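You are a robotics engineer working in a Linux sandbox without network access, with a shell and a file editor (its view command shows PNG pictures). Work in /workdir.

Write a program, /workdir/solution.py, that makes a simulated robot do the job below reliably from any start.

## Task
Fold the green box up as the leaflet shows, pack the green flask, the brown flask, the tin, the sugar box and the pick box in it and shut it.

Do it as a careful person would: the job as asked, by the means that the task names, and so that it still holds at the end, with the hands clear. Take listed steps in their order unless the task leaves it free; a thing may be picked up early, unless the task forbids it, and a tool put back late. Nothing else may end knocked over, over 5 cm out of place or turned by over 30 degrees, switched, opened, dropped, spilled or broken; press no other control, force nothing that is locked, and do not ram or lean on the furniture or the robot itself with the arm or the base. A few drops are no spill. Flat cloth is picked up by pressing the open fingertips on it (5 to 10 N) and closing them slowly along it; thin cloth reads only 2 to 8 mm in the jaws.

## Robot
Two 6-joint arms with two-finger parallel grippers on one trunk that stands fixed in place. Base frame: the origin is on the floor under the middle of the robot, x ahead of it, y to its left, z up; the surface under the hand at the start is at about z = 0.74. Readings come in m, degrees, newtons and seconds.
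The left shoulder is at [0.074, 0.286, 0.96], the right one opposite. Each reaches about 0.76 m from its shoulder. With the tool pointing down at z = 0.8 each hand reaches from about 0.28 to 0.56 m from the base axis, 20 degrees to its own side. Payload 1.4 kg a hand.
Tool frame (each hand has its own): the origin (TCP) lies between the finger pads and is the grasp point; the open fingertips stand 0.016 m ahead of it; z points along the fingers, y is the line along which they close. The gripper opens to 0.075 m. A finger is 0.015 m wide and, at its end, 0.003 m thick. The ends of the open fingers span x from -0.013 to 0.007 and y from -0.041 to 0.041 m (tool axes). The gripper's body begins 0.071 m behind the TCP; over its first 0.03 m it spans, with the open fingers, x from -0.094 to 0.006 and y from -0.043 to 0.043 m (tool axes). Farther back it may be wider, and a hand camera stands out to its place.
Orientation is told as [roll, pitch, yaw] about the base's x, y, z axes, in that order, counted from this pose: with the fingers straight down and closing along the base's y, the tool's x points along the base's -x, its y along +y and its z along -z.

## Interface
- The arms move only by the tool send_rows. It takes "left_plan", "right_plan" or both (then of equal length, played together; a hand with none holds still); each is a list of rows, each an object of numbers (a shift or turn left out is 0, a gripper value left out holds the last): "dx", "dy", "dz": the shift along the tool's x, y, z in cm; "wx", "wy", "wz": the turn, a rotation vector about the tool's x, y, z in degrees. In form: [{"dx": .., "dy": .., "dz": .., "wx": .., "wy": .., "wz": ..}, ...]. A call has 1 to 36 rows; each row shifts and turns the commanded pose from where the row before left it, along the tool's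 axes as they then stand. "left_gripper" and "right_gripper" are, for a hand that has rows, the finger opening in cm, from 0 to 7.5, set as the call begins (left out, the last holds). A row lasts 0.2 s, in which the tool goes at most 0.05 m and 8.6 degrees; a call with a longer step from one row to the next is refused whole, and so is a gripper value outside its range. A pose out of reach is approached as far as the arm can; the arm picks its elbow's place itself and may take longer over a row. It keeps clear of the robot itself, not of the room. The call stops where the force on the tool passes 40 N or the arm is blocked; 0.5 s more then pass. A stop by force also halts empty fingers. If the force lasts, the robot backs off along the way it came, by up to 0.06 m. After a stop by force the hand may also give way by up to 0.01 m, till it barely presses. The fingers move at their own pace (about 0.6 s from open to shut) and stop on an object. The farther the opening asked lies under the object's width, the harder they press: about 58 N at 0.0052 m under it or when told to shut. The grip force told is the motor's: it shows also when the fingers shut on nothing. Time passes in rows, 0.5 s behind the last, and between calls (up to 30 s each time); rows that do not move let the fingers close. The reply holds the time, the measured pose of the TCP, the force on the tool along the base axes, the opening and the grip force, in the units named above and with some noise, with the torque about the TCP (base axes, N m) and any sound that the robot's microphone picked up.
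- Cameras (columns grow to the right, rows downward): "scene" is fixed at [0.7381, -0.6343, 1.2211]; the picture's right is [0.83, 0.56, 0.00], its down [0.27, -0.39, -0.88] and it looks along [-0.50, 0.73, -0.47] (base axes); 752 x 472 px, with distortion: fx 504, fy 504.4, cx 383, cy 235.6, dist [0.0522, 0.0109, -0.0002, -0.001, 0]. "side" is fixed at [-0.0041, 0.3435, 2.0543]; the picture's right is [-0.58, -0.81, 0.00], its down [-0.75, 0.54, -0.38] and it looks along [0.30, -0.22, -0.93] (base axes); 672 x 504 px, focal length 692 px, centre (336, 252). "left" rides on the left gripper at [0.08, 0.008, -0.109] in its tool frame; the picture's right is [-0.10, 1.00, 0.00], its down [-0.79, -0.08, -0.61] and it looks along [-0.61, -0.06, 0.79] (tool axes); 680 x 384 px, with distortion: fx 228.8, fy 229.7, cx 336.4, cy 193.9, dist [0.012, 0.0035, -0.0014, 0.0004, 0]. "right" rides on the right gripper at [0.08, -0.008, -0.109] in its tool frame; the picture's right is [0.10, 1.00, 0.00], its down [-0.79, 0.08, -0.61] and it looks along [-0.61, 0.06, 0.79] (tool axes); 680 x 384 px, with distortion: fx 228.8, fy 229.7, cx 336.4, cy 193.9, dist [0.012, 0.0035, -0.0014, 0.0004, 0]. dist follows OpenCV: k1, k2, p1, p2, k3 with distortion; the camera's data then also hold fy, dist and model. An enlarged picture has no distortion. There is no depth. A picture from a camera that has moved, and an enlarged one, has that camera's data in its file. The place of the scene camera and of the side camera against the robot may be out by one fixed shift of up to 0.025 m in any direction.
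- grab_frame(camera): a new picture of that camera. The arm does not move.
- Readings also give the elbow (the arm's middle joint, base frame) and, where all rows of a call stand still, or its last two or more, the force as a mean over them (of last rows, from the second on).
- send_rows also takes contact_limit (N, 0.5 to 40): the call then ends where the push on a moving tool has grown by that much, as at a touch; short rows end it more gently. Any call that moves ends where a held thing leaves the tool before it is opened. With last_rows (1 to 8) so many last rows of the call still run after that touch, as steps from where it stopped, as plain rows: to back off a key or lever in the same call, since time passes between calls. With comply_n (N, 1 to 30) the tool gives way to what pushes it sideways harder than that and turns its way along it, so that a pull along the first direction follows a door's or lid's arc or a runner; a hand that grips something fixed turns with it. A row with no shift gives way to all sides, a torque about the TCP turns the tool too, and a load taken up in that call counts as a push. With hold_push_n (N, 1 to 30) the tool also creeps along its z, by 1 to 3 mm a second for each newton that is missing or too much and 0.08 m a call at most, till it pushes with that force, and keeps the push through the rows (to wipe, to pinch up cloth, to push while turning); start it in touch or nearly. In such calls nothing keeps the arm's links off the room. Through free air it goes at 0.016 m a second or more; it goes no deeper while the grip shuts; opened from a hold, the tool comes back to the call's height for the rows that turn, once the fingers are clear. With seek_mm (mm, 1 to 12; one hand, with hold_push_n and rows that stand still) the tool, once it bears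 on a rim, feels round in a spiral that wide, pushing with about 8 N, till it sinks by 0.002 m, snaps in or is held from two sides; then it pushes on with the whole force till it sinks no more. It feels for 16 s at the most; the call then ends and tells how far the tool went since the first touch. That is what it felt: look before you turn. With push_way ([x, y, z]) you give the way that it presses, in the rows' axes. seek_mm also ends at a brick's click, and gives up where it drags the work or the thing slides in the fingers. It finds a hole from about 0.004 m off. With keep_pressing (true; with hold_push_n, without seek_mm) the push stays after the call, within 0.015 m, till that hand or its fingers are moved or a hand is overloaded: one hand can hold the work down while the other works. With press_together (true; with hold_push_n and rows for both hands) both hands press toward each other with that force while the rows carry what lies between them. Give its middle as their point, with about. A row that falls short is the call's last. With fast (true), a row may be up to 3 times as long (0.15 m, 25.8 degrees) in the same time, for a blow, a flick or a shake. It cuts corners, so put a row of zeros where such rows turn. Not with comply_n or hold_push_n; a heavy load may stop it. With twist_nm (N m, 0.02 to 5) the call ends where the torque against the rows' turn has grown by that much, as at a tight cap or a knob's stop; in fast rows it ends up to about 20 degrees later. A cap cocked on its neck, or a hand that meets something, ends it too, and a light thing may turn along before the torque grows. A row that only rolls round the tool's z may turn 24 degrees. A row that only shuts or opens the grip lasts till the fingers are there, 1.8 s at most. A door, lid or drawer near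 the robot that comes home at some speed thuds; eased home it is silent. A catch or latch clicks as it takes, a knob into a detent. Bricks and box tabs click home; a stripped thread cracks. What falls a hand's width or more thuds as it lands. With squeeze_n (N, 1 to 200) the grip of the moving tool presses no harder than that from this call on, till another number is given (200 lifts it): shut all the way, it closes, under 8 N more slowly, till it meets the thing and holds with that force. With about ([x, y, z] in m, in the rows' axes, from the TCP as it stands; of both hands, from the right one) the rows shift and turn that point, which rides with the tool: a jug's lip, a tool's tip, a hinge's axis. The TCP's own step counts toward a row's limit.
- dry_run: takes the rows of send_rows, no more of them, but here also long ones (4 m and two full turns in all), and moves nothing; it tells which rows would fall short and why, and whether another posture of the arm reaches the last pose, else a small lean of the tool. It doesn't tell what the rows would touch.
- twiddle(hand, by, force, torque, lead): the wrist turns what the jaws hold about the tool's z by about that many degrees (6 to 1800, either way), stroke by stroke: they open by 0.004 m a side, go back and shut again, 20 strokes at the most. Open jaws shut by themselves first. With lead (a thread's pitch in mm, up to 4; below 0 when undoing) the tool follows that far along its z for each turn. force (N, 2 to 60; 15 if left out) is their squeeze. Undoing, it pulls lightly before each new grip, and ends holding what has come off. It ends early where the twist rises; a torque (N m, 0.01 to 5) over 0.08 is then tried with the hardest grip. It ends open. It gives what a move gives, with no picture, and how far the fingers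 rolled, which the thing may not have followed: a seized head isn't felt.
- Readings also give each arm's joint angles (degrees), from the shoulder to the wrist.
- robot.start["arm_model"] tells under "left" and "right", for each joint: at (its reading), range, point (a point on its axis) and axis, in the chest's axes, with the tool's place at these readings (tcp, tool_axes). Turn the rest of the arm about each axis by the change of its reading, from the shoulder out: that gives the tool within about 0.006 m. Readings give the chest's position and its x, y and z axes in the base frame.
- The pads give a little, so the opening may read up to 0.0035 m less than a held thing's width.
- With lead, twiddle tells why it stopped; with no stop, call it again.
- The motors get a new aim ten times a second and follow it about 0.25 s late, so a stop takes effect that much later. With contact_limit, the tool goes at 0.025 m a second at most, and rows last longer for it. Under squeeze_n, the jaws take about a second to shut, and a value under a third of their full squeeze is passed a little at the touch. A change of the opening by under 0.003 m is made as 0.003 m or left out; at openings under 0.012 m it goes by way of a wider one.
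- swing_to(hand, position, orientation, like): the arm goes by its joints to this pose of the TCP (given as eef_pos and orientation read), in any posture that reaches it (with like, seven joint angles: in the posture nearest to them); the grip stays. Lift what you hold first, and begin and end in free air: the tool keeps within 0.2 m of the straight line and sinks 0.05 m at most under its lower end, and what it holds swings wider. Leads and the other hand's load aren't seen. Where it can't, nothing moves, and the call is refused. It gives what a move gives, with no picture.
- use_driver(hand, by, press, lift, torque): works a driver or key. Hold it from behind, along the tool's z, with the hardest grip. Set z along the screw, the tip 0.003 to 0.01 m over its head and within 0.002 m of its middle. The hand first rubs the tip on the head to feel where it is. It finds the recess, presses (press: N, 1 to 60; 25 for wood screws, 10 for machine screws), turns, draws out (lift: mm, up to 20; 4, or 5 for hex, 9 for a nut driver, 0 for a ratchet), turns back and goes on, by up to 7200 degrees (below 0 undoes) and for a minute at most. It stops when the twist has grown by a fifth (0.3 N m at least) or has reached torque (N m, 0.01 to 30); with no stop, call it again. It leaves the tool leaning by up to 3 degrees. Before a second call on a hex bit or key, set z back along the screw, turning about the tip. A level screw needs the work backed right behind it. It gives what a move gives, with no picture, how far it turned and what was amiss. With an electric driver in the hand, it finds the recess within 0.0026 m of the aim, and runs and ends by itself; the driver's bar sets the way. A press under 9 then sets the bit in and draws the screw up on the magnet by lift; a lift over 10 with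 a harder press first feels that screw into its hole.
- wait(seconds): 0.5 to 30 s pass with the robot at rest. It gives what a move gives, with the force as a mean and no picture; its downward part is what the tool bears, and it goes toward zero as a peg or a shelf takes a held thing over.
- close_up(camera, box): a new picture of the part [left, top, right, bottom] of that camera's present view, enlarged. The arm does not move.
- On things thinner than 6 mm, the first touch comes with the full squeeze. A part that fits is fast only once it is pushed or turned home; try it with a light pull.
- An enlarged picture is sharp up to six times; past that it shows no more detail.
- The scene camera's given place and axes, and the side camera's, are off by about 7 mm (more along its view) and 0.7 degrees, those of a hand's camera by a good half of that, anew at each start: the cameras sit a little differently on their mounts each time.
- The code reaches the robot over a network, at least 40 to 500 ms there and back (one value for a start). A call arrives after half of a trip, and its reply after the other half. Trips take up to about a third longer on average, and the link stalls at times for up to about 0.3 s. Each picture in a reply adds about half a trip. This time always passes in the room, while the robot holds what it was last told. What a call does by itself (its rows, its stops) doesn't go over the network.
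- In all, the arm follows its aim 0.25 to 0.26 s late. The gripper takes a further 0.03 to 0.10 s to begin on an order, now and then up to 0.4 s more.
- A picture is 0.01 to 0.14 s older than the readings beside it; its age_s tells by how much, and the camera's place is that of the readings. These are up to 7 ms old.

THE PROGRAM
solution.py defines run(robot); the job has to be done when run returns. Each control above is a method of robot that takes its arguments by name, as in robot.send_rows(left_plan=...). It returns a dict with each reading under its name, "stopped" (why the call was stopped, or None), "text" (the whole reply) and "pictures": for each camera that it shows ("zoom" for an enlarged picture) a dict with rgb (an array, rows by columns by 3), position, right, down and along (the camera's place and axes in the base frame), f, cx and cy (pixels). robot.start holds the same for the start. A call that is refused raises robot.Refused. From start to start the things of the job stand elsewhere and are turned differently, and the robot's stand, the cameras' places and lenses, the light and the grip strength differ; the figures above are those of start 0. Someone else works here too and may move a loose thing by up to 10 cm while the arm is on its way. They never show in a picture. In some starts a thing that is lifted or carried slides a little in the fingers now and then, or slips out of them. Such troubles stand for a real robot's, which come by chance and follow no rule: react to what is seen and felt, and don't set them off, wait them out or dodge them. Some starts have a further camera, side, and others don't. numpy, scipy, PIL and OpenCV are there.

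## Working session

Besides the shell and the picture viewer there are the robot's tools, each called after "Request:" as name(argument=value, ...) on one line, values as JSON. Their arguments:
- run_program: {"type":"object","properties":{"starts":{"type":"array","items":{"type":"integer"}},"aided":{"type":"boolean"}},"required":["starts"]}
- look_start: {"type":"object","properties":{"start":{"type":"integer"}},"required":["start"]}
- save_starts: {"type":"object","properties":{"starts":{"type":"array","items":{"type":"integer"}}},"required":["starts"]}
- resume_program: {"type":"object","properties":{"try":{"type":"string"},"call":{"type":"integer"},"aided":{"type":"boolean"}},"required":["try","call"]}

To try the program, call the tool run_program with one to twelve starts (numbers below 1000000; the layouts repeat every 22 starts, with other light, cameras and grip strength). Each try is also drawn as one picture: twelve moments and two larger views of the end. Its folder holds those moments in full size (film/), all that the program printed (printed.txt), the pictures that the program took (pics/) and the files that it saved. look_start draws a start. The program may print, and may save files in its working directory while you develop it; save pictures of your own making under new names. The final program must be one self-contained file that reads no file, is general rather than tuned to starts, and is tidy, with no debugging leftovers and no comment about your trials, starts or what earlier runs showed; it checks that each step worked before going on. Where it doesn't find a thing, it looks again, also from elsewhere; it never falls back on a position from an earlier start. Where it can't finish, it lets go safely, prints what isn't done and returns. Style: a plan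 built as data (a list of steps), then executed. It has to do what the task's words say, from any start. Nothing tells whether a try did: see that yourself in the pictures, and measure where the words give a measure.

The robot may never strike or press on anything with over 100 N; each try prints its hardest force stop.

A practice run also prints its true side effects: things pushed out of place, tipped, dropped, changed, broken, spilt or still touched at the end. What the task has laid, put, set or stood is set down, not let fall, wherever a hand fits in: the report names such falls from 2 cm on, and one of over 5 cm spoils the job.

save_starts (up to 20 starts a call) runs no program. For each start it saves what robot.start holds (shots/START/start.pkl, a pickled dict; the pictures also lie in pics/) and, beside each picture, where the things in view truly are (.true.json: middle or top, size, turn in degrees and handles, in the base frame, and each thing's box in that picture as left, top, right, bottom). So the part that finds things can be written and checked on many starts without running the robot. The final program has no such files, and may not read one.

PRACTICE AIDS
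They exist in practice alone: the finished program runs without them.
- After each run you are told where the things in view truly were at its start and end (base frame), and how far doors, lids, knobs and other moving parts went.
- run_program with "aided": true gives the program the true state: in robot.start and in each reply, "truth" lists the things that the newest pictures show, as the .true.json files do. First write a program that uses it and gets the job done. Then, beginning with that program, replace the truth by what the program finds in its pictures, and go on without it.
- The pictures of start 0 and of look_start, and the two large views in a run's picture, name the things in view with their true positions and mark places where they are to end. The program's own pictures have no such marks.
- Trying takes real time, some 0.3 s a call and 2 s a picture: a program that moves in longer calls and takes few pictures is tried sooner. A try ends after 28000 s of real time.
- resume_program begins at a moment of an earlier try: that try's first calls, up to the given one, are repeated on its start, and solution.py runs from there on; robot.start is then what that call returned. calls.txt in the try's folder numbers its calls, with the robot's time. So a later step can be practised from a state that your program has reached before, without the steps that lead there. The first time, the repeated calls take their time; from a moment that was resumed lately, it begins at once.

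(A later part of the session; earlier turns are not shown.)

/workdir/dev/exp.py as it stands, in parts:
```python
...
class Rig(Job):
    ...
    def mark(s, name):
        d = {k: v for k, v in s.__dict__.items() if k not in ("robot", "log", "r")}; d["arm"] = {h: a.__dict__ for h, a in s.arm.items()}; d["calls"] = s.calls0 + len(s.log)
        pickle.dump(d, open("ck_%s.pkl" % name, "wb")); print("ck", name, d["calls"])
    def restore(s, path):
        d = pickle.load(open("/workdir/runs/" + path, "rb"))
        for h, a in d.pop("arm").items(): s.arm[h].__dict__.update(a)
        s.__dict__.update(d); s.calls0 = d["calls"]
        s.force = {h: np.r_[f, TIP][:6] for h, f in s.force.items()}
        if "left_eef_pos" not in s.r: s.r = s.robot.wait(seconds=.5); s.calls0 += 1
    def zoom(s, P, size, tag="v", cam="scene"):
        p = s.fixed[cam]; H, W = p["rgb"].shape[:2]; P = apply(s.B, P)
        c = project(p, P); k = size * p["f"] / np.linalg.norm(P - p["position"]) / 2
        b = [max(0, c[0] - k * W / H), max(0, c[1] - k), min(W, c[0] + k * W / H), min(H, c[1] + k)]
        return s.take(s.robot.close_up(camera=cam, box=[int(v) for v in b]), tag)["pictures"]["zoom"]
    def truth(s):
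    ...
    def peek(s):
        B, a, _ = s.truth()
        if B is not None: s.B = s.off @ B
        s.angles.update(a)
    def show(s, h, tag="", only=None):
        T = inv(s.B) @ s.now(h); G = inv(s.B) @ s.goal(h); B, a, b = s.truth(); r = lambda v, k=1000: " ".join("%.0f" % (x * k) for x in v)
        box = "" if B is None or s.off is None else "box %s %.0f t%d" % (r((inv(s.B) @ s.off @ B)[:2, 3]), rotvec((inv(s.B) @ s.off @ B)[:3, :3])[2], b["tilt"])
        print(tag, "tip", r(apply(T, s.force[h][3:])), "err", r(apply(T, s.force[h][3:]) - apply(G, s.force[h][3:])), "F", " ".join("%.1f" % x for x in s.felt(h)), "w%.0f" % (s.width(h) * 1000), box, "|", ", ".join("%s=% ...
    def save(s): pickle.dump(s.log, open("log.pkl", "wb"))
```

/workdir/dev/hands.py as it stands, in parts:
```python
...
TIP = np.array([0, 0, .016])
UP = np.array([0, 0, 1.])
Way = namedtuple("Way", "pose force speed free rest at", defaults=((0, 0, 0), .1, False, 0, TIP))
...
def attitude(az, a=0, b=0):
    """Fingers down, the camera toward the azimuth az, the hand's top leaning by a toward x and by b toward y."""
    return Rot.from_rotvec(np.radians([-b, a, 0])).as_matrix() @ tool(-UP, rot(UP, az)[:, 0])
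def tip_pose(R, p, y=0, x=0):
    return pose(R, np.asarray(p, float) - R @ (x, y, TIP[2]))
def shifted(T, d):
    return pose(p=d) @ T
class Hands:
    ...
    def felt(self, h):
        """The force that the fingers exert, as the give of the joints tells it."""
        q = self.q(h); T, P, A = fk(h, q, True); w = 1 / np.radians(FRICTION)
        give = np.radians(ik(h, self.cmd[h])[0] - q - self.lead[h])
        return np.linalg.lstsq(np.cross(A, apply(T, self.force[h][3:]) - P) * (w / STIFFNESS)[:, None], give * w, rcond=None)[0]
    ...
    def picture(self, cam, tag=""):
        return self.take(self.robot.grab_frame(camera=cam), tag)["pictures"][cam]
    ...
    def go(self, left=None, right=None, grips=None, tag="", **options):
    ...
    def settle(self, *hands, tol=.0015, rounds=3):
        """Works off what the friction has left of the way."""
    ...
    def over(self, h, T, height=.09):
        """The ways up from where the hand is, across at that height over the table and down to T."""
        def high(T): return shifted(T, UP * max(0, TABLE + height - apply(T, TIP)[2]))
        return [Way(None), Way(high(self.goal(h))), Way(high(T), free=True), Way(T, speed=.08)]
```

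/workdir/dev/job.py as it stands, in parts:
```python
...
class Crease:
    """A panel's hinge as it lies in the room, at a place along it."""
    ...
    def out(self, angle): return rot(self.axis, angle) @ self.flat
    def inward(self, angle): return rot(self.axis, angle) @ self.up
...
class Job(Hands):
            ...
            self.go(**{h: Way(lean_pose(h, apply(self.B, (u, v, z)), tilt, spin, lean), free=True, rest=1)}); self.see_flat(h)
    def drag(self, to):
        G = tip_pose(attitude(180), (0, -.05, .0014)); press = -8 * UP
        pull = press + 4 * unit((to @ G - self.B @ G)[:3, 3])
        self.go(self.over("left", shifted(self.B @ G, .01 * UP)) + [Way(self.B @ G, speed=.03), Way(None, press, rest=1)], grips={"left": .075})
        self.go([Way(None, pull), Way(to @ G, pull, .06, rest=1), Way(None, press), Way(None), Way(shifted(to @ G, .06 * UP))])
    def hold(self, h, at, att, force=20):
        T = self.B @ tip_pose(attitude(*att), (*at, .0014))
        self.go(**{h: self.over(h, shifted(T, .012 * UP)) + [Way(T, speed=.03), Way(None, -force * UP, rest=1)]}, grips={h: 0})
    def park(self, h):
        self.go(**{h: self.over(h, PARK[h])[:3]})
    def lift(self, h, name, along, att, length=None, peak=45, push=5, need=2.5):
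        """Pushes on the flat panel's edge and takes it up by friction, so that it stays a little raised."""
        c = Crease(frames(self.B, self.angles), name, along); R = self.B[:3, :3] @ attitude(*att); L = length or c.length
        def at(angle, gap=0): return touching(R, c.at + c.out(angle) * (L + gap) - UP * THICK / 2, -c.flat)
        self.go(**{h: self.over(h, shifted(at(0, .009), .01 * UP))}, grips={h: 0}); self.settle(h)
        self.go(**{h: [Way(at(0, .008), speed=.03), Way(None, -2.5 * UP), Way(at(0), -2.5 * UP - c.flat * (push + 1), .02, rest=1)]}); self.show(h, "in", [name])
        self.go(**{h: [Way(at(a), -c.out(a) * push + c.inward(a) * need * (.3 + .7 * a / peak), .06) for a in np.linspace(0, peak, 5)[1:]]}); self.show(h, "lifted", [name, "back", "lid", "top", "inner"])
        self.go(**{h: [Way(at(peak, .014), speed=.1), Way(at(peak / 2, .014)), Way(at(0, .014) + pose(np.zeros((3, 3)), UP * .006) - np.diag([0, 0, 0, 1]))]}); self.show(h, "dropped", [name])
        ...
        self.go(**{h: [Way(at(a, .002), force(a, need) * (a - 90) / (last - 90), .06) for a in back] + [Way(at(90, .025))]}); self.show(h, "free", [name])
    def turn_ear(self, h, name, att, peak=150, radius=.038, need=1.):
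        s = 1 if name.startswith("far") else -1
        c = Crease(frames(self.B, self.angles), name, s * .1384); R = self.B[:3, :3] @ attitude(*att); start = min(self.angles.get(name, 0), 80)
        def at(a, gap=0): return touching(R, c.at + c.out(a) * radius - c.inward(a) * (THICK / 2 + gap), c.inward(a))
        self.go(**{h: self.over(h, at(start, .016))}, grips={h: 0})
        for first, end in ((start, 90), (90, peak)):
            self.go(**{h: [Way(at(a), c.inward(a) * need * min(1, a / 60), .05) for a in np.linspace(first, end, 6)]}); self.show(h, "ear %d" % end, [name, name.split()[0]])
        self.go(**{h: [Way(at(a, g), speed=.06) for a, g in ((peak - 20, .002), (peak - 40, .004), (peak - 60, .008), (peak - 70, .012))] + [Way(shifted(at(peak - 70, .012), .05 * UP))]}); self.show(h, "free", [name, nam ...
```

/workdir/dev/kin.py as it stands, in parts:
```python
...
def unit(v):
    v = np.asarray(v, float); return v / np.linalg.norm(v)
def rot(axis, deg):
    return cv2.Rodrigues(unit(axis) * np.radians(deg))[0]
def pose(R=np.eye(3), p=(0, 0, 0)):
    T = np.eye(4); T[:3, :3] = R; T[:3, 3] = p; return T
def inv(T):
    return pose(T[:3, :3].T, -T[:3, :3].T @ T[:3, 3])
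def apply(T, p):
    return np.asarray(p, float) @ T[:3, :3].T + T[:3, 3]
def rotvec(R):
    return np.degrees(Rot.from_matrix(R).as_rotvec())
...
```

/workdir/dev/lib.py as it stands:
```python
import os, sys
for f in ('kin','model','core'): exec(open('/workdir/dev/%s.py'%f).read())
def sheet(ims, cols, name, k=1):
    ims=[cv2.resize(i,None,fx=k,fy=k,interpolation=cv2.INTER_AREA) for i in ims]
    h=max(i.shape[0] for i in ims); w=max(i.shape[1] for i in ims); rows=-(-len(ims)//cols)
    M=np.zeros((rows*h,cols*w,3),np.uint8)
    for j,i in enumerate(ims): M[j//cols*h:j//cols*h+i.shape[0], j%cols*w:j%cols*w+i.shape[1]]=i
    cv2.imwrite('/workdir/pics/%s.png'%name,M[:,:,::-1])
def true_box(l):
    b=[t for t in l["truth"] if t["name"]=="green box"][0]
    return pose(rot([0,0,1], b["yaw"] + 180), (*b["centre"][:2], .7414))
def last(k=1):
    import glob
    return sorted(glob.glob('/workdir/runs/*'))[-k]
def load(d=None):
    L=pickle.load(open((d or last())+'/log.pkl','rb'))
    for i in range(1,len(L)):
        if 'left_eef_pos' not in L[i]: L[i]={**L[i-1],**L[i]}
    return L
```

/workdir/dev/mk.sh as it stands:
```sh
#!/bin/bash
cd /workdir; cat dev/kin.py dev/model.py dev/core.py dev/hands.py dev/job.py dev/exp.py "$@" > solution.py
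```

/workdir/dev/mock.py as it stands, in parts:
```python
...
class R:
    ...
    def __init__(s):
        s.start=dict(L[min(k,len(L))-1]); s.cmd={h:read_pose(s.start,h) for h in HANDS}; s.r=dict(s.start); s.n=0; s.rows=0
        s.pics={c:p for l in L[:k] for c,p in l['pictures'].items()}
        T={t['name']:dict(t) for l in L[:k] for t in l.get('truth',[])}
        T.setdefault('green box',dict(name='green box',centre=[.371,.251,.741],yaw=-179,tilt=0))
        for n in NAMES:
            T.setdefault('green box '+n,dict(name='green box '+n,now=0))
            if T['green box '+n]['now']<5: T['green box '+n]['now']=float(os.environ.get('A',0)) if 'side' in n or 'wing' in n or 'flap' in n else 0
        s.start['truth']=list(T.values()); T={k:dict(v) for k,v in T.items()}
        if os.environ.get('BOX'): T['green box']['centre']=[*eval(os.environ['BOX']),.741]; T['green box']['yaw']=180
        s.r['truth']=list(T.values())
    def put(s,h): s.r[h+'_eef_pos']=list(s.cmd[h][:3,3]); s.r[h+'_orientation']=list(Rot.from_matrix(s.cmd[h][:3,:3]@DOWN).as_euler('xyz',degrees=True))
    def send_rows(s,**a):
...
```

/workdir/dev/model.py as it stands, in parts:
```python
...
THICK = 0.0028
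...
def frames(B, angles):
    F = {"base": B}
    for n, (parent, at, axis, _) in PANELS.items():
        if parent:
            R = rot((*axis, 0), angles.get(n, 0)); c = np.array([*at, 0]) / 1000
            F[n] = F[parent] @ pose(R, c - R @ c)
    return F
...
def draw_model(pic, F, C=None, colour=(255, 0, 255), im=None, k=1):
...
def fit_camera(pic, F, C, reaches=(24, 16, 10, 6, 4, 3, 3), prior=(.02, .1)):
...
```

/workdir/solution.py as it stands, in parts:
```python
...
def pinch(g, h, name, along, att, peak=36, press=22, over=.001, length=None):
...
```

Request:
resume_program(try="017_start0", call=26, aided=true)

```text
start 0: the program ran to its end; ended at 100 s after 32 calls; force stops 0; side effects: none; picture: runs/019_start0/film.png
truly, at the start (base frame, m): green box middle [0.371, 0.251, 0.741], turned -179.0 degrees; green flask middle [0.387, -0.256, 0.758], turned -86.0 degrees; green box inside top [0.371, 0.249, 0.743], turned -179.0 degrees; brown flask middle [0.311, -0.262, 0.758], turned -86.0 degrees; tin middle [0.519, -0.201, 0.757], turned -86.0 degrees; sugar box middle [0.526, -0.291, 0.758], turned -86.0 degrees; pick box middle [0.456, -0.251, 0.757], turned -86.0 degrees; green box right lid wing middle [0.251, 0.035, 0.741], turned to 0.0 degrees (shut 90.0, open 0.0); green box lid middle [0.373, 0.04, 0.741], turned to 0.0 degrees (shut 90.0, open 0.0); green box right back ear middle [0.239, 0.142, 0.741], turned to 0.0 degrees (shut 90.0, open 0.0); green box back wall middle [0.372, 0.143, 0.741], turned to -0.0 degrees (shut 90.0, open 0.0); green box lid flap middle [0.374, -0.059, 0.741], turned to 0.0 degrees (shut 90.0, open 0.0); kit goods board middle [0.418, -0.254, 0.744], turned -86.0 degrees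; green box right side middle [0.238, 0.25, 0.741], turned to 0.0 degrees (shut 90.0, open 0.0); green box left lid wing middle [0.496, 0.038, 0.741], turned to 0.0 degrees (shut 90.0, open 0.0); green box left back ear middle [0.505, 0.145, 0.741], turned to 0.0 degrees (shut 90.0, open 0.0)
truly, at the end (base frame, m): green box middle [0.373, 0.319, 0.742], turned -178.0 degrees; green flask middle [0.387, -0.256, 0.758], turned -86.0 degrees; green box inside top [0.373, 0.317, 0.743], turned -178.0 degrees; brown flask middle [0.311, -0.262, 0.758], turned -86.0 degrees; tin middle [0.519, -0.201, 0.757], turned -86.0 degrees; sugar box middle [0.526, -0.291, 0.758], turned -86.0 degrees; pick box middle [0.456, -0.251, 0.757], turned -86.0 degrees; green box right side middle [0.24, 0.314, 0.742], turned to 0.0 degrees (shut 90.0, open 0.0); green box right front ear middle [0.236, 0.422, 0.742], turned to 0.0 degrees (shut 90.0, open 0.0); green box front wall middle [0.369, 0.427, 0.742], turned to -0.0 degrees (shut 90.0, open 0.0); green box wall top middle [0.368, 0.457, 0.742], turned to 0.1 degrees (shut 90.0, open 0.0); green box inner wall middle [0.367, 0.486, 0.745], turned to 8.7 degrees (shut 90.0, open 0.0); green box right back ear middle [0.244, 0.207, 0.742], turned to 0.0 degrees (shut 90.0, open 0.0); green box back wall middle [0.377, 0.21, 0.741], turned to 0.0 degrees (shut 90.0, open 0.0); green box left side middle [0.505, 0.323, 0.748], turned to 15.0 degrees (shut 90.0, open 0.0); kit goods board middle [0.418, -0.254, 0.744], turned -86.0 degrees
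truly, parts that move: green box right lid wing turns from 90 (shut) to 0 (open) degrees: 0 at the start, 0 to 0 on the way, 0 at the end; green box lid turns from 90 (shut) to 0 (open) degrees: 0 at the start, 0 to 0 on the way, -0 at the end; green box right back ear turns from 90 (shut) to 0 (open) degrees: 0 at the start, 0 to 0 on the way, 0 at the end; green box back wall turns from 90 (shut) to 0 (open) degrees: -0 at the start, -0 to -0 on the way, 0 at the end; green box lid flap turns from 90 (shut) to 0 (open) degrees: 0 at the start, 0 to 0 on the way, 0 at the end; green box right side turns from 90 (shut) to 0 (open) degrees: 0 at the start, 0 to 0 on the way, 0 at the end; green box left lid wing turns from 90 (shut) to 0 (open) degrees: 0 at the start, 0 to 0 on the way, 0 at the end; green box left back ear turns from 90 (shut) to 0 (open) degrees: 0 at the start, 0 to 0 on the way, 0 at the end
press tip 113 1 -4 err -5 1 -5 F -0.3 0.0 -20.6 w75 box 0 -0 0 t0 | far=0
close 12 tip 112 2 -4 err -3 2 -5 F -0.4 -0.1 -21.0 w57 box 0 1 0 t0 | far=1
roll 1 tip 95 1 -3 err -9 1 -5 F -1.8 0.2 -16.5 w55 box 0 1 0 t0 | far=41
off tip 144 1 42 err 13 1 0 F -2.0 0.1 0.9 w75 box -4 0 0 t0 | far=15
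press tip -4 152 -2 err -4 -1 -3 F 0.1 -0.2 -19.7 w74 box 0 -0 0 t0 | inner=0
close 15 tip -3 150 -2 err -3 0 -3 F 0.0 -0.1 -19.9 w54 box 0 -0 0 t0 | inner=1
roll 8 tip -5 136 -1 err -5 -4 -3 F 0.6 -0.5 -18.5 w53 box 0 -0 0 t0 | inner=29
off tip 2 172 40 err 2 6 -1 F -0.2 -1.5 0.2 w75 box -0 -6 0 t0 | inner=9
 tip 2 178 40 err 2 6 -1 F -0.2 -1.5 0.2 w75 box 0 0 0 t0 | far=15, inner=9
probe (270, 0, 0) 0.36 x=0.225 row 11, 12, 13, 14, 15, 16, 17, 18, 19, 20, 21, 22, 23, 24 (row 11: th
probe (270, 8, 0) 0.36 x=0.215 row 13, 14, 15, 16, 17, 18, 19, 20, 21, 22, 23, 24 (row 13: the arm wo
probe (270, -6, 0) 0.36 x=0.235 row 9, 10, 11, 12, 13, 14, 15, 16, 17, 18, 19, 20, 21, 22, 23, 24 (row
probe (270, 0, 0) 0.28 x=0.225 row 11, 12, 13, 14, 15, 16, 17, 18, 19, 20, 21, 22, 23, 24 (row 11: th
probe (270, 0, 0) 0.44 x=0.230 row 10, 11, 12, 13, 14, 15, 16, 17, 18, 19, 20, 21, 22, 23, 24 (row 10
probe (90, 0, 0) 0.36 x=0.225 row 11, 12, 13, 14, 15, 16, 17, 18, 19, 20, 21, 22, 23, 24 (row 11: th
probe (180, 0, 0) 0.36 x=0.200 row 16, 17, 18, 19, 20, 21, 22, 23, 24 (row 16: the arm would meet the
probe (270, 0, 15) 0.36 x=0.225 row 11, 12, 13, 14, 15, 16, 17, 18, 19, 20, 21, 22, 23, 24 (row 11: th
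probe (270, 0, -15) 0.36 x=0.225 row 11, 12, 13, 14, 15, 16, 17, 18, 19, 20, 21, 22, 23, 24 (row 11: th
```

```bash
cd /workdir
cat > /tmp/a.py <<'E'
exec(open('/workdir/dev/lib.py').read())
L=load('/workdir/runs/017_start0')
for i,l in enumerate(L[:11]):
    b=[t for t in l.get('truth',[]) if t['name']=='green box']
    print(i,l['tag'],np.round(l['T']['left'][:3,3]*1000),np.round(l['goal']['left'][:3,3]*1000),l['left_wrist_force'],b[0]['centre'] if b else None, l['time_s'])
E
python3 /tmp/a.py
```

```text
0  [297. 291. 878.] [301. 290. 877.] [3.2, -1.7, 0.2] [0.371, 0.251, 0.741] 5.4
1 cal [297. 291. 878.] [301. 290. 877.] [3.2, -1.7, 0.2] [0.371, 0.251, 0.741] 5.4
2  [364. 193. 855.] [364. 191. 857.] [-4.4, 1.8, 0.3] [0.371, 0.251, 0.741] 7.9
3 cal [364. 193. 855.] [364. 191. 857.] [-4.4, 1.8, 0.3] [0.371, 0.251, 0.741] 7.9
4  [361. 193. 755.] [366. 190. 759.] [1.3, 0.2, 10.8] [0.371, 0.251, 0.741] 12.4
5  [378. 314. 818.] [375. 310. 819.] [0.1, -0.9, -2.4] [0.377, 0.325, 0.742] 16.9
6  [378. 314. 818.] [375. 310. 819.] [0.1, -0.9, -2.4] [0.377, 0.325, 0.742] 16.9
7  [303. 361. 878.] [307. 361. 877.] [4.6, 0.7, 1.9] [0.377, 0.325, 0.742] 19.5
8 cal [303. 361. 878.] [307. 361. 877.] [4.6, 0.7, 1.9] [0.377, 0.325, 0.742] 19.5
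9  [468. 299. 855.] [470. 297. 857.] [-5.7, 0.0, -0.8] [0.377, 0.325, 0.742] 22.6
10 cal [468. 299. 855.] [470. 297. 857.] [-5.7, 0.0, -0.8] [0.377, 0.325, 0.742] 22.6
```

```bash
cd /workdir && python3 - <<'E'
s=open('dev/job.py').read()
i=s.index('    def drag(self'); j=s.index('    def hold(self'); k=s.index('    def lift(self'); m=s.index('    def turn_ear(self')
drag='''    def drag(self, to, press=20):
        G = tip_pose(attitude(180), (0, -.05, .0014)); down = -press * UP
        pull = down + press * .5 * unit((to @ G - self.B @ G)[:3, 3])
        self.go(self.over("left", shifted(self.B @ G, .01 * UP)) + [Way(self.B @ G, speed=.03), Way(None, down, rest=1)], grips={"left": .075})
        self.go([Way(None, pull), Way(to @ G, pull, .06, rest=1), Way(None, down), Way(None), Way(shifted(to @ G, .06 * UP))])
'''
new='''    def pinch(self, h, name, along, att, peak=36, press=22, length=None):
        """Takes the flat panel between its edge and its crease and rolls it up a little."""
        c = Crease(frames(self.B, self.angles), name, along); R = self.B[:3, :3] @ attitude(*att); L = length or c.length
        s = np.sign(R[:, 1] @ c.flat); w = L + .001; wide = min(.075, w + .022)
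        def at(roll, z=0): return tip_pose(rot(c.axis, roll) @ R, c.at - c.flat * .003 + UP * (THICK / 2 + z), -s * (w + .002) / 2)
        def bear(k, w): return (0, -s * k * w / 2, TIP[2])
        self.go(**{h: self.over(h, at(-2.3, .012))}, grips={h: wide}); self.settle(h)
        self.go(**{h: [Way(at(-2.3), speed=.03), Way(None, -press * UP, rest=1, at=bear(.35, wide))]})
        self.go(**{h: Way(None, -press * UP, at=bear(.6, w))}, grips={h: w}); self.show(h, "close %.0f" % self.r[h + "_gripper_force"], [name])
        self.go(**{h: [Way(at(r), -press * UP, at=bear(1, w)) for r in np.linspace(0, peak, 7)]}); self.show(h, "roll %.0f" % self.r[h + "_gripper_force"], [name])
        self.go(**{h: [Way(at(peak, .005), at=bear(1, w))]})
        self.go(**{h: [Way(at(peak, .01)), Way(at(peak / 2, .03)), Way(at(0, .04))]}, grips={h: .075}); self.show(h, "off", [name])
    def sweep(self, h, name, along, att, angles, need=3.5, cap=7, length=None, height=.09, w=.075, only=None):
        """Pushes the raised panel round its crease with the inside of one finger."""
        c = Crease(frames(self.B, self.angles), name, along); R = self.B[:3, :3] @ attitude(*att); start = self.angles[name]; L = length or c.length
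        y = np.sign(R[:, 1] @ c.flat) * w / 2 if w else -np.sign(R[:, 1] @ c.flat) * .003; tip = (0, y, TIP[2]); depth = min(.013, L * np.sin(np.radians(start)))
        def at(a, gap=0):
            if a < 89: return tip_pose(R, c.at + c.out(a) * L + c.flat * (gap + .001) - UP * depth, y)
            return tip_pose(R, c.at + c.out(a) * (L - .012) - c.inward(a) * (THICK / 2 + gap), y)
        def force(a, f): return c.inward(a) * f * min(1, .2 + (a - start) / 50) - c.out(a) * np.interp(a, (45, 80), (3.5, 0))
        self.go(**{h: self.over(h, shifted(at(start, .009), .012 * UP), height)}, grips={h: w}); self.settle(h)
        ways = [Way(at(start, .009), speed=.04), Way(at(start), force(start, need), .03, at=tip)]; last = start
        for end in angles:
            self.go(**{h: ways + [Way(at(a), force(a, need), .05, at=tip) for a in np.linspace(last, end, int((end - last) / 15) + 2)[1:]]}); last = end; ways = []
            self.show(h, "sweep %d" % end, only or [name])
            if end >= 90: need = np.clip(self.felt(h) @ c.inward(end), 1, cap)
        back = np.linspace(last, 90, 4)[1:]
        self.go(**{h: [Way(at(a, .002), force(a, need) * (a - 90) / (last - 90), .06, at=tip) for a in back] + [Way(at(90, .015)), Way(shifted(at(90, .015), .04 * UP))]}); self.show(h, "free", only or [name])
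'''
s=s[:i]+drag+s[j:k]+new+s[m:]
open('dev/job.py','w').write(s)
E
cat > dev/e4.py <<'E'
def run(robot):
    g = Rig(robot)
    try:
        g.restore("017_start0/ck_cal.pkl")
        g.park("right"); g.picture("side"); g.peek()
        g.drag(pose(p=(.395, .36, g.B[2, 3]))); g.picture("side"); g.peek(); print("B", g.B[:3, 3], rotvec(g.B[:3, :3]))
        g.mark("flat")
        for name, at, hatt in (("far", (-.03, -.19), (330, -7, -14)), ("near", (0, -.19), (180, -21, -21))):
            g.hold("right", at, hatt); g.peek()
            g.pinch("left", name, -.02, (270, 0, 0)); g.picture("left"); g.peek()
            g.sweep("left", name, -.02, (270, 0, 0), (50, 100, 135, 146), height=.03); g.park("left"); g.picture("side"); g.peek()
        g.mark("sides")
        for name, att, at, hatt in (("far front ear", (270, 0, 0), None, None), ("near front ear", (270, 0, 0), None, None), ("far back ear", (110, -10, 15), (-.05, -.25), (330, 0, 0)), ("near back ear", (90, 0, 15), (0, -.26), (210, -7, -14))):
            if at: g.park("left"); g.hold("right", at, hatt)
            g.picture("side"); g.peek(); g.turn_ear("left", name, att)
        g.park("left"); g.picture("side"); g.peek(); g.show("left"); g.mark("ears")
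    finally: g.save()
E
dev/mk.sh dev/e4.py && A=15 BOX=.398,.37 python3 dev/mock.py runs/017_start0 26
```

```text
mock calls 41 rows 334 cpu 1 | last: ['ck sides 73']Traceback (most recent call last):
  File "/workdir/dev/mock.py", line 42, in <module>
    with contextlib.redirect_stdout(buf): runpy.run_path('/workdir/solution.py')['run'](r)
                                          ~~~~~~~~~~~~~~~~~~~~~~~~~~~~~~~~~~~~~~~~~~~~~^^^
  File "/workdir/solution.py", line 532, in run
    g.picture("side"); g.peek(); g.turn_ear("left", name, att)
                                 ~~~~~~~~~~^^^^^^^^^^^^^^^^^^^
  File "/workdir/solution.py", line 485, in turn_ear
    self.go(**{h: self.over(h, at(start, .016))}, grips={h: 0})
    ~~~~~~~^^^^^^^^^^^^^^^^^^^^^^^^^^^^^^^^^^^^^^^^^^^^^^^^^^^^
  File "/workdir/solution.py", line 361, in go
    tracks = {h: self.track(h, w) for h, w in ways.items()}
                 ~~~~~~~~~~^^^^^^
  File "/workdir/solution.py", line 354, in track
    if min(m for _, m in part) < -3: raise Trouble("the %s hand does not reach so far %s" % (h, np.round(min(part, key=lambda p: p[1])[0])))
                                     ^^^^^^^^^^^^^^^^^^^^^^^^^^^^^^^^^^^^^^^^^^^^^^^^^^^^^^^^^^^^^^^^^^^^^^^^^^^^^^^^^^^^^^^^^^^^^^^^^^^^^^^
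<run_path>.Trouble: the left hand does not reach so far [-32.  17.  95.  67.  89. -13.]
```

Request:
resume_program(try="017_start0", call=26, aided=true)

```text
start 0: the program crashed; ended at 136 s after 35 calls; force stops 0; side effects: kit box is still touched; kit box lid is still touched; picture: runs/020_start0/film.png
truly, at the start (base frame, m): green box middle [0.371, 0.251, 0.741], turned -179.0 degrees; green flask middle [0.387, -0.256, 0.758], turned -86.0 degrees; green box inside top [0.371, 0.249, 0.743], turned -179.0 degrees; brown flask middle [0.311, -0.262, 0.758], turned -86.0 degrees; tin middle [0.519, -0.201, 0.757], turned -86.0 degrees; sugar box middle [0.526, -0.291, 0.758], turned -86.0 degrees; pick box middle [0.456, -0.251, 0.757], turned -86.0 degrees; green box right lid wing middle [0.251, 0.035, 0.741], turned to 0.0 degrees (shut 90.0, open 0.0); green box lid middle [0.373, 0.04, 0.741], turned to 0.0 degrees (shut 90.0, open 0.0); green box right back ear middle [0.239, 0.142, 0.741], turned to 0.0 degrees (shut 90.0, open 0.0); green box back wall middle [0.372, 0.143, 0.741], turned to -0.0 degrees (shut 90.0, open 0.0); green box lid flap middle [0.374, -0.059, 0.741], turned to 0.0 degrees (shut 90.0, open 0.0); kit goods board middle [0.418, -0.254, 0.744], turned -86.0 degrees; green box right side middle [0.238, 0.25, 0.741], turned to 0.0 degrees (shut 90.0, open 0.0); green box left lid wing middle [0.496, 0.038, 0.741], turned to 0.0 degrees (shut 90.0, open 0.0); green box left back ear middle [0.505, 0.145, 0.741], turned to 0.0 degrees (shut 90.0, open 0.0)
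truly, at the end (base frame, m): green box middle [0.399, 0.363, 0.741], turned -178.0 degrees; green flask middle [0.387, -0.256, 0.758], turned -86.0 degrees; green box inside top [0.399, 0.362, 0.743], turned -178.0 degrees; brown flask middle [0.311, -0.262, 0.758], turned -86.0 degrees; tin middle [0.519, -0.201, 0.757], turned -86.0 degrees; sugar box middle [0.526, -0.291, 0.758], turned -86.0 degrees; pick box middle [0.456, -0.251, 0.757], turned -86.0 degrees; green box lid middle [0.408, 0.152, 0.741], turned to 0.0 degrees (shut 90.0, open 0.0); green box right side middle [0.266, 0.358, 0.742], turned to 0.0 degrees (shut 90.0, open 0.0); green box right back ear middle [0.27, 0.25, 0.742], turned to 0.0 degrees (shut 90.0, open 0.0); green box back wall middle [0.403, 0.255, 0.741], turned to -0.0 degrees (shut 90.0, open 0.0); green box lid flap middle [0.412, 0.054, 0.741], turned to 0.0 degrees (shut 90.0, open 0.0); green box right lid wing middle [0.285, 0.144, 0.742], turned to 0.1 degrees (shut 90.0, open 0.0); green box right front ear middle [0.261, 0.465, 0.742], turned to 0.1 degrees (shut 90.0, open 0.0); green box left lid wing middle [0.53, 0.154, 0.742], turned to 0.1 degrees (shut 90.0, open 0.0); green box left back ear middle [0.518, 0.261, 0.766], turned to -1.3 degrees (shut 90.0, open 0.0)
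truly, parts that move: green box right lid wing turns from 90 (shut) to 0 (open) degrees: 0 at the start, 0 to 0.1 on the way, 0.1 at the end; green box lid turns from 90 (shut) to 0 (open) degrees: 0 at the start, 0 to 0 on the way, 0 at the end; green box right back ear turns from 90 (shut) to 0 (open) degrees: 0 at the start, 0 to 0 on the way, 0 at the end; green box back wall turns from 90 (shut) to 0 (open) degrees: -0 at the start, -0 to -0 on the way, -0 at the end; green box lid flap turns from 90 (shut) to 0 (open) degrees: 0 at the start, 0 to 0 on the way, 0 at the end; green box right side turns from 90 (shut) to 0 (open) degrees: 0 at the start, 0 to 0 on the way, 0 at the end; green box left lid wing turns from 90 (shut) to 0 (open) degrees: 0 at the start, 0 to 0.1 on the way, 0.1 at the end; green box left back ear turns from 90 (shut) to 0 (open) degrees: 0 at the start, -1.5 to 0 on the way, -1.3 at the end
B [0.3943 0.3511 0.7414] [0.    0.    1.707]
ck flat 31
close 14 tip 112 -18 -4 err -4 2 -5 F -0.3 0.0 -20.3 w56 box -1 0 0 t0 | far=1
roll 2 tip 94 -20 -4 err -10 0 -6 F -2.5 0.2 -16.3 w54 box -1 0 0 t0 | far=41
off tip 143 -19 43 err 11 1 1 F -2.6 0.2 1.7 w75 box -1 0 0 t0 | far=16
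sweep 50 tip 143 -20 24 err 1 0 -4 F -5.0 -0.0 1.5 w75 box 0 0 0 t0 | far=42
sweep 100 tip 99 -20 41 err -2 -0 1 F -4.0 -0.0 0.6 w75 box 0 0 0 t0 | far=97
sweep 135 tip 75 -20 30 err -3 -0 0 F -2.6 -0.0 -1.8 w75 box 0 0 0 t0 | far=135
sweep 146 tip 75 -20 30 err 2 -0 6 F -1.8 -0.1 -2.6 w75 box 0 0 0 t0 | far=136
free tip 85 -21 80 err -1 -1 -1 F -0.0 0.1 0.2 w75 box 0 0 0 t0 | far=72
Traceback (most recent call last):
  File "solution.py", line 527, in run
    g.pinch("left", name, -.02, (270, 0, 0)); g.picture("left"); g.peek()
    ~~~~~~~^^^^^^^^^^^^^^^^^^^^^^^^^^^^^^^^^
  File "solution.py", line 460, in pinch
    self.go(**{h: [Way(at(-2.3), speed=.03), Way(None, -press * UP, rest=1, at=bear(.35, wide))]})
    ~~~~~~~^^^^^^^^^^^^^^^^^^^^^^^^^^^^^^^^^^^^^^^^^^^^^^^^^^^^^^^^^^^^^^^^^^^^^^^^^^^^^^^^^^^^^^^
  File "solution.py", line 369, in go
    return self.send(aims, grips, tag, **options)
           ~~~~~~~~~^^^^^^^^^^^^^^^^^^^^^^^^^^^^^
  File "solution.py", line 391, in send
    raise Trouble(why)
<run_path>.Trouble: left hand out of reach, approached as far as the arm can: row 5 (row 5: the arm would meet the robot's body; short by 0.009 m and 2.0 degrees)
```

```bash
cd /workdir && python3 - <<'E'
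s=open('dev/job.py').read()
s=s.replace('''        def bear(k, w): return (0, -s * k * w / 2, TIP[2])
''','''        def bear(k, w): return (0, -s * k * w / 2, TIP[2])
        down = -press * UP - c.flat * push
''').replace("peak=36, press=22, length=None","peak=36, press=22, push=4, length=None")
i=s.index('    def pinch'); j=s.index('    def sweep')
body=s[i:j].replace('Way(None, -press * UP','Way(None, down').replace('Way(at(r), -press * UP','Way(at(r), down')
s=s[:i]+body+"        self.angles[name] = 15\n"+s[j:]
s=s.replace('''self.show(h, "free", only or [name])\n''','''self.show(h, "free", only or [name])\n        self.angles[name] = max(last - 64, last / 2)\n''')
s=s.replace('''need = np.clip(self.felt(h) @ c.inward(end), 1, cap)''','''need = np.clip(self.felt(h) @ c.inward(end) + (extra if end == angles[-2] else 0), 1, cap)''').replace("need=3.5, cap=7,","need=3.5, cap=7, extra=0,")
s=s.replace('''Way(shifted(to @ G, .06 * UP))])\n''','''Way(shifted(to @ G, .06 * UP))]); self.B = to\n''')
s+="        self.angles[name] = peak - 60\n"
open('dev/job.py','w').write(s)
s=open('dev/mock.py').read()
s=s.replace("        s.r['truth']=list(T.values())\n","        s.r['truth']=[]\n")
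open('dev/mock.py','w').write(s)
s=open('dev/e4.py').read()
s=s.replace('"017_start0/ck_cal.pkl"','"020_start0/ck_flat.pkl"')
s=s[:s.index('        g.park("right")')]+s[s.index('        for name, at, hatt'):]
s=s.replace("height=.03)","height=.03, extra=2.5)")
open('dev/e4.py','w').write(s)
E
dev/mk.sh dev/e4.py && python3 dev/mock.py runs/020_start0 5
```

```text
mock calls 63 rows 654 cpu 2 | last: ['ck ears 103']
```

Request:
resume_program(try="020_start0", call=31, aided=true)

```text
start 0: the program ran to its end; ended at 248 s after 72 calls; force stops 0; side effects: kit box lid is still touched; picture: runs/021_start0/film.png
truly, at the start (base frame, m): green box middle [0.371, 0.251, 0.741], turned -179.0 degrees; green flask middle [0.387, -0.256, 0.758], turned -86.0 degrees; green box inside top [0.371, 0.249, 0.743], turned -179.0 degrees; brown flask middle [0.311, -0.262, 0.758], turned -86.0 degrees; tin middle [0.519, -0.201, 0.757], turned -86.0 degrees; sugar box middle [0.526, -0.291, 0.758], turned -86.0 degrees; pick box middle [0.456, -0.251, 0.757], turned -86.0 degrees; green box right lid wing middle [0.251, 0.035, 0.741], turned to 0.0 degrees (shut 90.0, open 0.0); green box lid middle [0.373, 0.04, 0.741], turned to 0.0 degrees (shut 90.0, open 0.0); green box right back ear middle [0.239, 0.142, 0.741], turned to 0.0 degrees (shut 90.0, open 0.0); green box back wall middle [0.372, 0.143, 0.741], turned to -0.0 degrees (shut 90.0, open 0.0); green box lid flap middle [0.374, -0.059, 0.741], turned to 0.0 degrees (shut 90.0, open 0.0); kit goods board middle [0.418, -0.254, 0.744], turned -86.0 degrees; green box right side middle [0.238, 0.25, 0.741], turned to 0.0 degrees (shut 90.0, open 0.0); green box left lid wing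 middle [0.496, 0.038, 0.741], turned to 0.0 degrees (shut 90.0, open 0.0); green box left back ear middle [0.505, 0.145, 0.741], turned to 0.0 degrees (shut 90.0, open 0.0)
truly, at the end (base frame, m): green box middle [0.393, 0.364, 0.742], turned -177.0 degrees; green flask middle [0.387, -0.256, 0.758], turned -86.0 degrees; green box inside top [0.393, 0.362, 0.743], turned -177.0 degrees; brown flask middle [0.311, -0.262, 0.758], turned -86.0 degrees; tin middle [0.519, -0.201, 0.757], turned -86.0 degrees; sugar box middle [0.526, -0.291, 0.758], turned -86.0 degrees; pick box middle [0.456, -0.251, 0.757], turned -86.0 degrees; green box lid flap middle [0.411, 0.055, 0.741], turned to 0.1 degrees (shut 90.0, open 0.0); green box lid middle [0.406, 0.153, 0.741], turned to -0.0 degrees (shut 90.0, open 0.0); green box right lid wing middle [0.284, 0.142, 0.742], turned to 0.1 degrees (shut 90.0, open 0.0); green box left lid wing middle [0.528, 0.157, 0.742], turned to 0.1 degrees (shut 90.0, open 0.0); green box back wall middle [0.399, 0.256, 0.742], turned to -0.0 degrees (shut 90.0, open 0.0); green box left back ear middle [0.513, 0.263, 0.767], turned to 1.1 degrees (shut 90.0, open 0.0); green box right front ear middle [0.254, 0.463, 0.742], turned to 0.8 degrees (shut 90.0, open 0.0); green box right back ear middle [0.267, 0.249, 0.742], turned to 0.6 degrees (shut 90.0, open 0.0); green box front wall middle [0.387, 0.472, 0.742], turned to 0.4 degrees (shut 90.0, open 0.0)
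truly, parts that move: green box right lid wing turns from 90 (shut) to 0 (open) degrees: 0 at the start, 0 to 0.1 on the way, 0.1 at the end; green box lid turns from 90 (shut) to 0 (open) degrees: 0 at the start, 0 to 2.6 on the way, -0 at the end; green box right back ear turns from 90 (shut) to 0 (open) degrees: 0 at the start, 0 to 0.6 on the way, 0.6 at the end; green box back wall turns from 90 (shut) to 0 (open) degrees: -0 at the start, -3.5 to -0 on the way, -0 at the end; green box lid flap turns from 90 (shut) to 0 (open) degrees: 0 at the start, 0 to 0.1 on the way, 0.1 at the end; green box right side turns from 90 (shut) to 0 (open) degrees: 0 at the start, 0 to 0.2 on the way, 0.2 at the end; green box left lid wing turns from 90 (shut) to 0 (open) degrees: 0 at the start, 0 to 0.1 on the way, 0.1 at the end; green box left back ear turns from 90 (shut) to 0 (open) degrees: 0 at the start, -1.7 to 14.1 on the way, 1.1 at the end
close 15 tip 107 -19 -6 err -8 1 -7 F -4.2 -0.0 -20.0 w57 box -1 0 0 t0 | far=1
roll 3 tip 93 -20 -5 err -11 0 -7 F -6.8 0.1 -14.9 w54 box -1 0 0 t0 | far=42
off tip 144 -20 43 err 13 0 2 F -2.5 0.2 1.1 w75 box -3 1 1 t0 | far=16
sweep 50 tip 141 -20 24 err -1 -0 -4 F -5.0 0.0 1.5 w75 box -0 0 0 t0 | far=45
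sweep 100 tip 100 -20 40 err -1 -0 -0 F -3.9 -0.0 0.7 w75 box -0 0 0 t0 | far=95
sweep 135 tip 76 -20 30 err -3 -0 -0 F -2.7 -0.0 -1.7 w75 box -0 0 0 t0 | far=135
sweep 146 tip 74 -20 28 err 1 -0 4 F -3.7 -0.1 -3.8 w75 box -0 0 0 t0 | far=137
free tip 86 -20 79 err 0 0 -2 F -0.6 0.1 1.1 w75 box -0 0 0 t0 | far=72
close 8 tip -115 -22 0 err -0 -2 -1 F 3.3 0.6 -20.9 w55 box -0 0 0 t0 | near=0
roll 0 tip -101 -21 0 err 3 -1 -2 F 3.7 0.5 -21.9 w53 box -0 0 0 t0 | near=0
off tip -141 -21 43 err -9 -1 1 F 1.3 -0.1 0.3 w75 box -0 0 0 t0 | near=0
sweep 50 tip -100 -12 45 err 42 8 4 F -0.1 -0.5 -0.7 w75 box -0 0 0 t0 | near=0
sweep 100 tip -75 -18 41 err 26 2 0 F 0.1 0.5 1.0 w75 box -0 0 0 t0 | near=0
sweep 135 tip -70 -21 28 err 8 -1 -2 F -0.9 0.7 0.6 w75 box -0 0 0 t0 | near=0
sweep 146 tip -67 -21 22 err 6 -1 -3 F -0.3 0.6 -0.8 w75 box -0 0 0 t0 | near=0
free tip -82 -21 84 err 3 -1 3 F -0.7 0.2 -1.8 w75 box -0 0 0 t0 | near=0
ck sides 75
ear 90 tip 65 81 31 err -9 -4 -6 F 0.6 -0.4 2.3 w0 box -0 0 0 t0 | far=72, far front ear=-0
ear 150 tip 90 48 40 err 4 -0 4 F 0.4 -0.5 0.4 w0 box -0 0 0 t0 | far=72, far front ear=-0
free tip 78 106 86 err 1 2 -1 F -0.4 -0.3 0.6 w0 box -0 0 0 t0 | far=72, far front ear=-0
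ear 90 tip -76 84 36 err -3 -2 -1 F 0.4 -0.7 1.0 w0 box -0 0 0 t0 | near=0, near front ear=0
ear 150 tip -99 43 35 err -13 -6 -0 F 0.4 -0.0 -0.3 w0 box -0 0 0 t0 | near=0, near front ear=0
free tip -74 107 88 err 3 2 1 F -0.4 -0.4 0.7 w0 box -0 0 0 t0 | near front ear=0
ear 90 tip 92 -98 47 err 12 -12 5 F -2.6 2.8 2.0 w0 box -2 1 0 t1 | far=109, far back ear=14
ear 150 tip 106 -51 44 err 13 -3 7 F -1.3 1.0 0.2 w0 box -3 1 0 t0 | far=98, far back ear=1
free tip 86 -102 93 err 3 2 2 F -1.0 -0.6 0.8 w0 box -3 1 0 t0 | far=72, far back ear=1
ear 90 tip -77 -82 36 err -3 3 -1 F 0.2 0.4 0.3 w0 box -0 0 0 t0 | near=0, near back ear=1
ear 150 tip -96 -46 36 err -10 3 1 F 0.2 -0.2 -1.2 w0 box -0 0 0 t0 | near=0, near back ear=1
free tip -74 -107 90 err 3 -2 3 F -0.5 0.1 -0.3 w0 box -0 0 0 t0 | near=0, near back ear=1
 tip -85 100 177 err -1 -1 -2 F 0.0 -0.0 1.9 w0 box -0 0 0 t0 | 
ck ears 103
```

```bash
cd /workdir && cat > /tmp/a.py <<'E'
exec(open('/workdir/dev/lib.py').read())
def true_name(n): return n[10:].replace("left", "far").replace("right", "near").replace("lid wing", "wing").replace("lid flap", "flap").replace(" side", "").replace("wall top", "top").replace(" wall", "")
L=load(); ims=[]
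ck=pickle.load(open('runs/020_start0/ck_flat.pkl','rb')); off=ck['off']; ang={}
for i,l in enumerate(L):
    ang.update({true_name(t['name']):t['now'] for t in l.get('truth',[]) if 'now' in t})
    if 'left' in l['pictures']:
        p=l['pictures']['left']; B=off@true_box(l); C=l['T']['left']@l['mount']['left']; F=frames(B,ang)
        C2,n,tot=fit_camera(p,F,C); T2=C2@inv(l['mount']['left']); T=l['T']['left']
        print(i,n,tot,'tip moved',np.round((apply(T2,(0,0,.016))-apply(T,(0,0,.016)))*1000,1),'rot',np.round(rotvec(T2[:3,:3]@T[:3,:3].T),1))
        ims.append(draw_model(p,F,C2,(0,255,255),draw_model(p,F,C)))
sheet(ims,2,'v')
E
python3 /tmp/a.py
```

```text
10 86 117 tip moved [-5.3 -1.   1.2] rot [-0.3  0.9  0. ]
33 91 125 tip moved [ 0.7 -1.5  0.2] rot [-0.1 -0.5 -0.4]
```

View /workdir/pics/v.png

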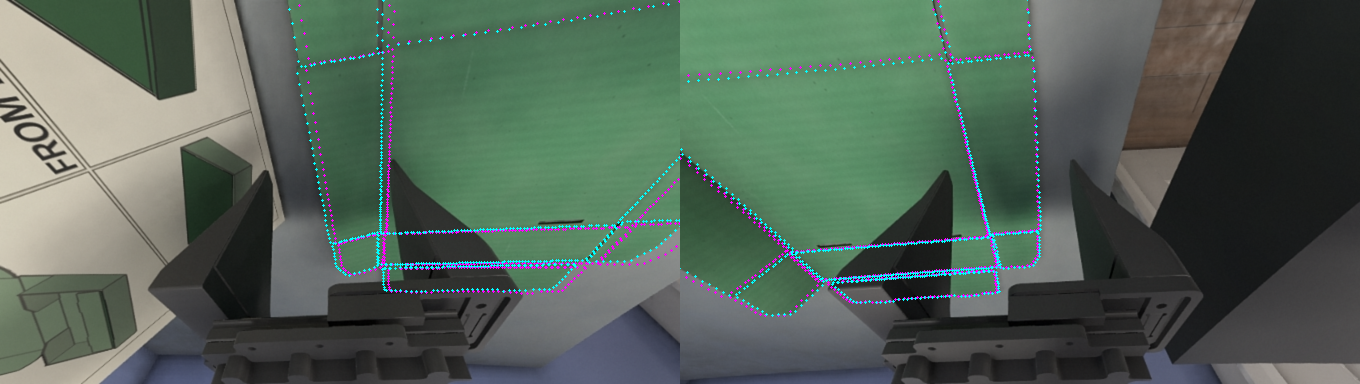

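```bash
cd /workdir && cat > /tmp/a.py <<'E'
exec(open('/workdir/dev/lib.py').read())
L=load()
for i in list(range(3,9))+list(range(25,32)):
    l=L[i]; T=inv(l['B'])@l['T']['left']; G=inv(l['B'])@l['goal']['left']; w=l['left_gripper_width']
    a,b=[apply(T,(0,s*w/2,.016))*1000 for s in (-1,1)]
    print(i,l['tag'],'w %.1f'%(w*1000),'tips',np.round(a[[0,2]],1),np.round(b[[0,2]],1),'lean',np.round(np.degrees(-T[:2,2]),1),'goal',np.round(np.degrees(-G[:2,2]),1),np.round(apply(G,(0,0,.016))*1000),l['left_wrist_force'],l['left_gripper_force'])
E
python3 /tmp/a.py; python3 - <<'E'
import cv2,numpy as np,glob
ims=[cv2.imread(f) for f in sorted(glob.glob('/workdir/runs/021_start0/pics/*_left.png'))[-1:]]
im=ims[0]
cv2.imwrite('/workdir/pics/v.png',np.hstack([cv2.resize(im[140:240,x:x+100],None,fx=6,fy=6,interpolation=cv2.INTER_CUBIC) for x in (215,350)]))
E
```

```text
3 settle w 74.9 tips [169.5   9.5] [94.6 12. ] lean [ 1.9 -0.1] goal [2.3 0. ] [131. -20.  12.] [-5.1, -1.4, 1.5] 0.1
4 settle w 74.9 tips [169.3  10.2] [94.4 12.8] lean [ 2.  -0.1] goal [2.3 0. ] [131. -20.  12.] [-8.8, -1.6, 0.8] 0.2
5  w 74.9 tips [157.9  -9.5] [83.2 -3.8] lean [ 4.4 -0.1] goal [2.3 0. ] [131. -20.   0.] [-2.1, -0.6, 24.4] 0.0
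6  w 56.7 tips [151.4  -8.7] [94.8 -4.8] lean [ 3.9 -0.2] goal [2.3 0. ] [131. -20.   0.] [2.0, 0.2, 23.7] 15.4
7  w 54.3 tips [138.3  24.9] [92.8 -4.8] lean [-31.4  -1.3] goal [-33.7   0. ] [126. -20.  18.] [10.1, -0.9, 16.6] 2.8
8  w 53.8 tips [136.6  35.8] [92.2  5.3] lean [-32.4  -0.5] goal [-33.7   0. ] [126. -20.  23.] [-2.7, -0.7, -1.0] 0.0
25 settle w 74.9 tips [-90.2  14.4] [-164.9    9.9] lean [-3.5 -0.4] goal [-2.3  0. ] [-131.  -20.   12.] [-0.8, 1.8, -3.3] 0.1
26 settle w 74.9 tips [-90.5  14.4] [-165.3   10.4] lean [-3.1 -0.3] goal [-2.3  0. ] [-131.  -20.   12.] [-1.8, -1.0, 1.6] 0.0
27 settle w 74.9 tips [-95.8  13.5] [-170.7   11.1] lean [-1.8  0.1] goal [-2.3  0. ] [-131.  -20.   12.] [-3.3, -1.3, 1.0] 0.1
28  w 74.1 tips [-103.3    0.4] [-177.4   -0.5] lean [-0.8  0.3] goal [-2.3  0. ] [-131.  -20.    0.] [-5.0, -0.2, 29.5] 0.1
29  w 55.4 tips [-103.9    0.6] [-159.3   -2. ] lean [-2.7  0.5] goal [-2.3  0. ] [-131.  -20.    0.] [-0.9, -0.8, 24.0] 7.7
30  w 52.8 tips [-101.9    0.7] [-145.1   31.1] lean [33.   0.6] goal [33.7  0. ] [-126.  -20.   18.] [-5.5, -0.3, 25.0] 0.0
31  w 54.1 tips [-104.6    6.5] [-148.3   38.4] lean [33.8  0.2] goal [33.7  0. ] [-126.  -20.   23.] [1.0, 0.9, -2.5] 0.0
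```

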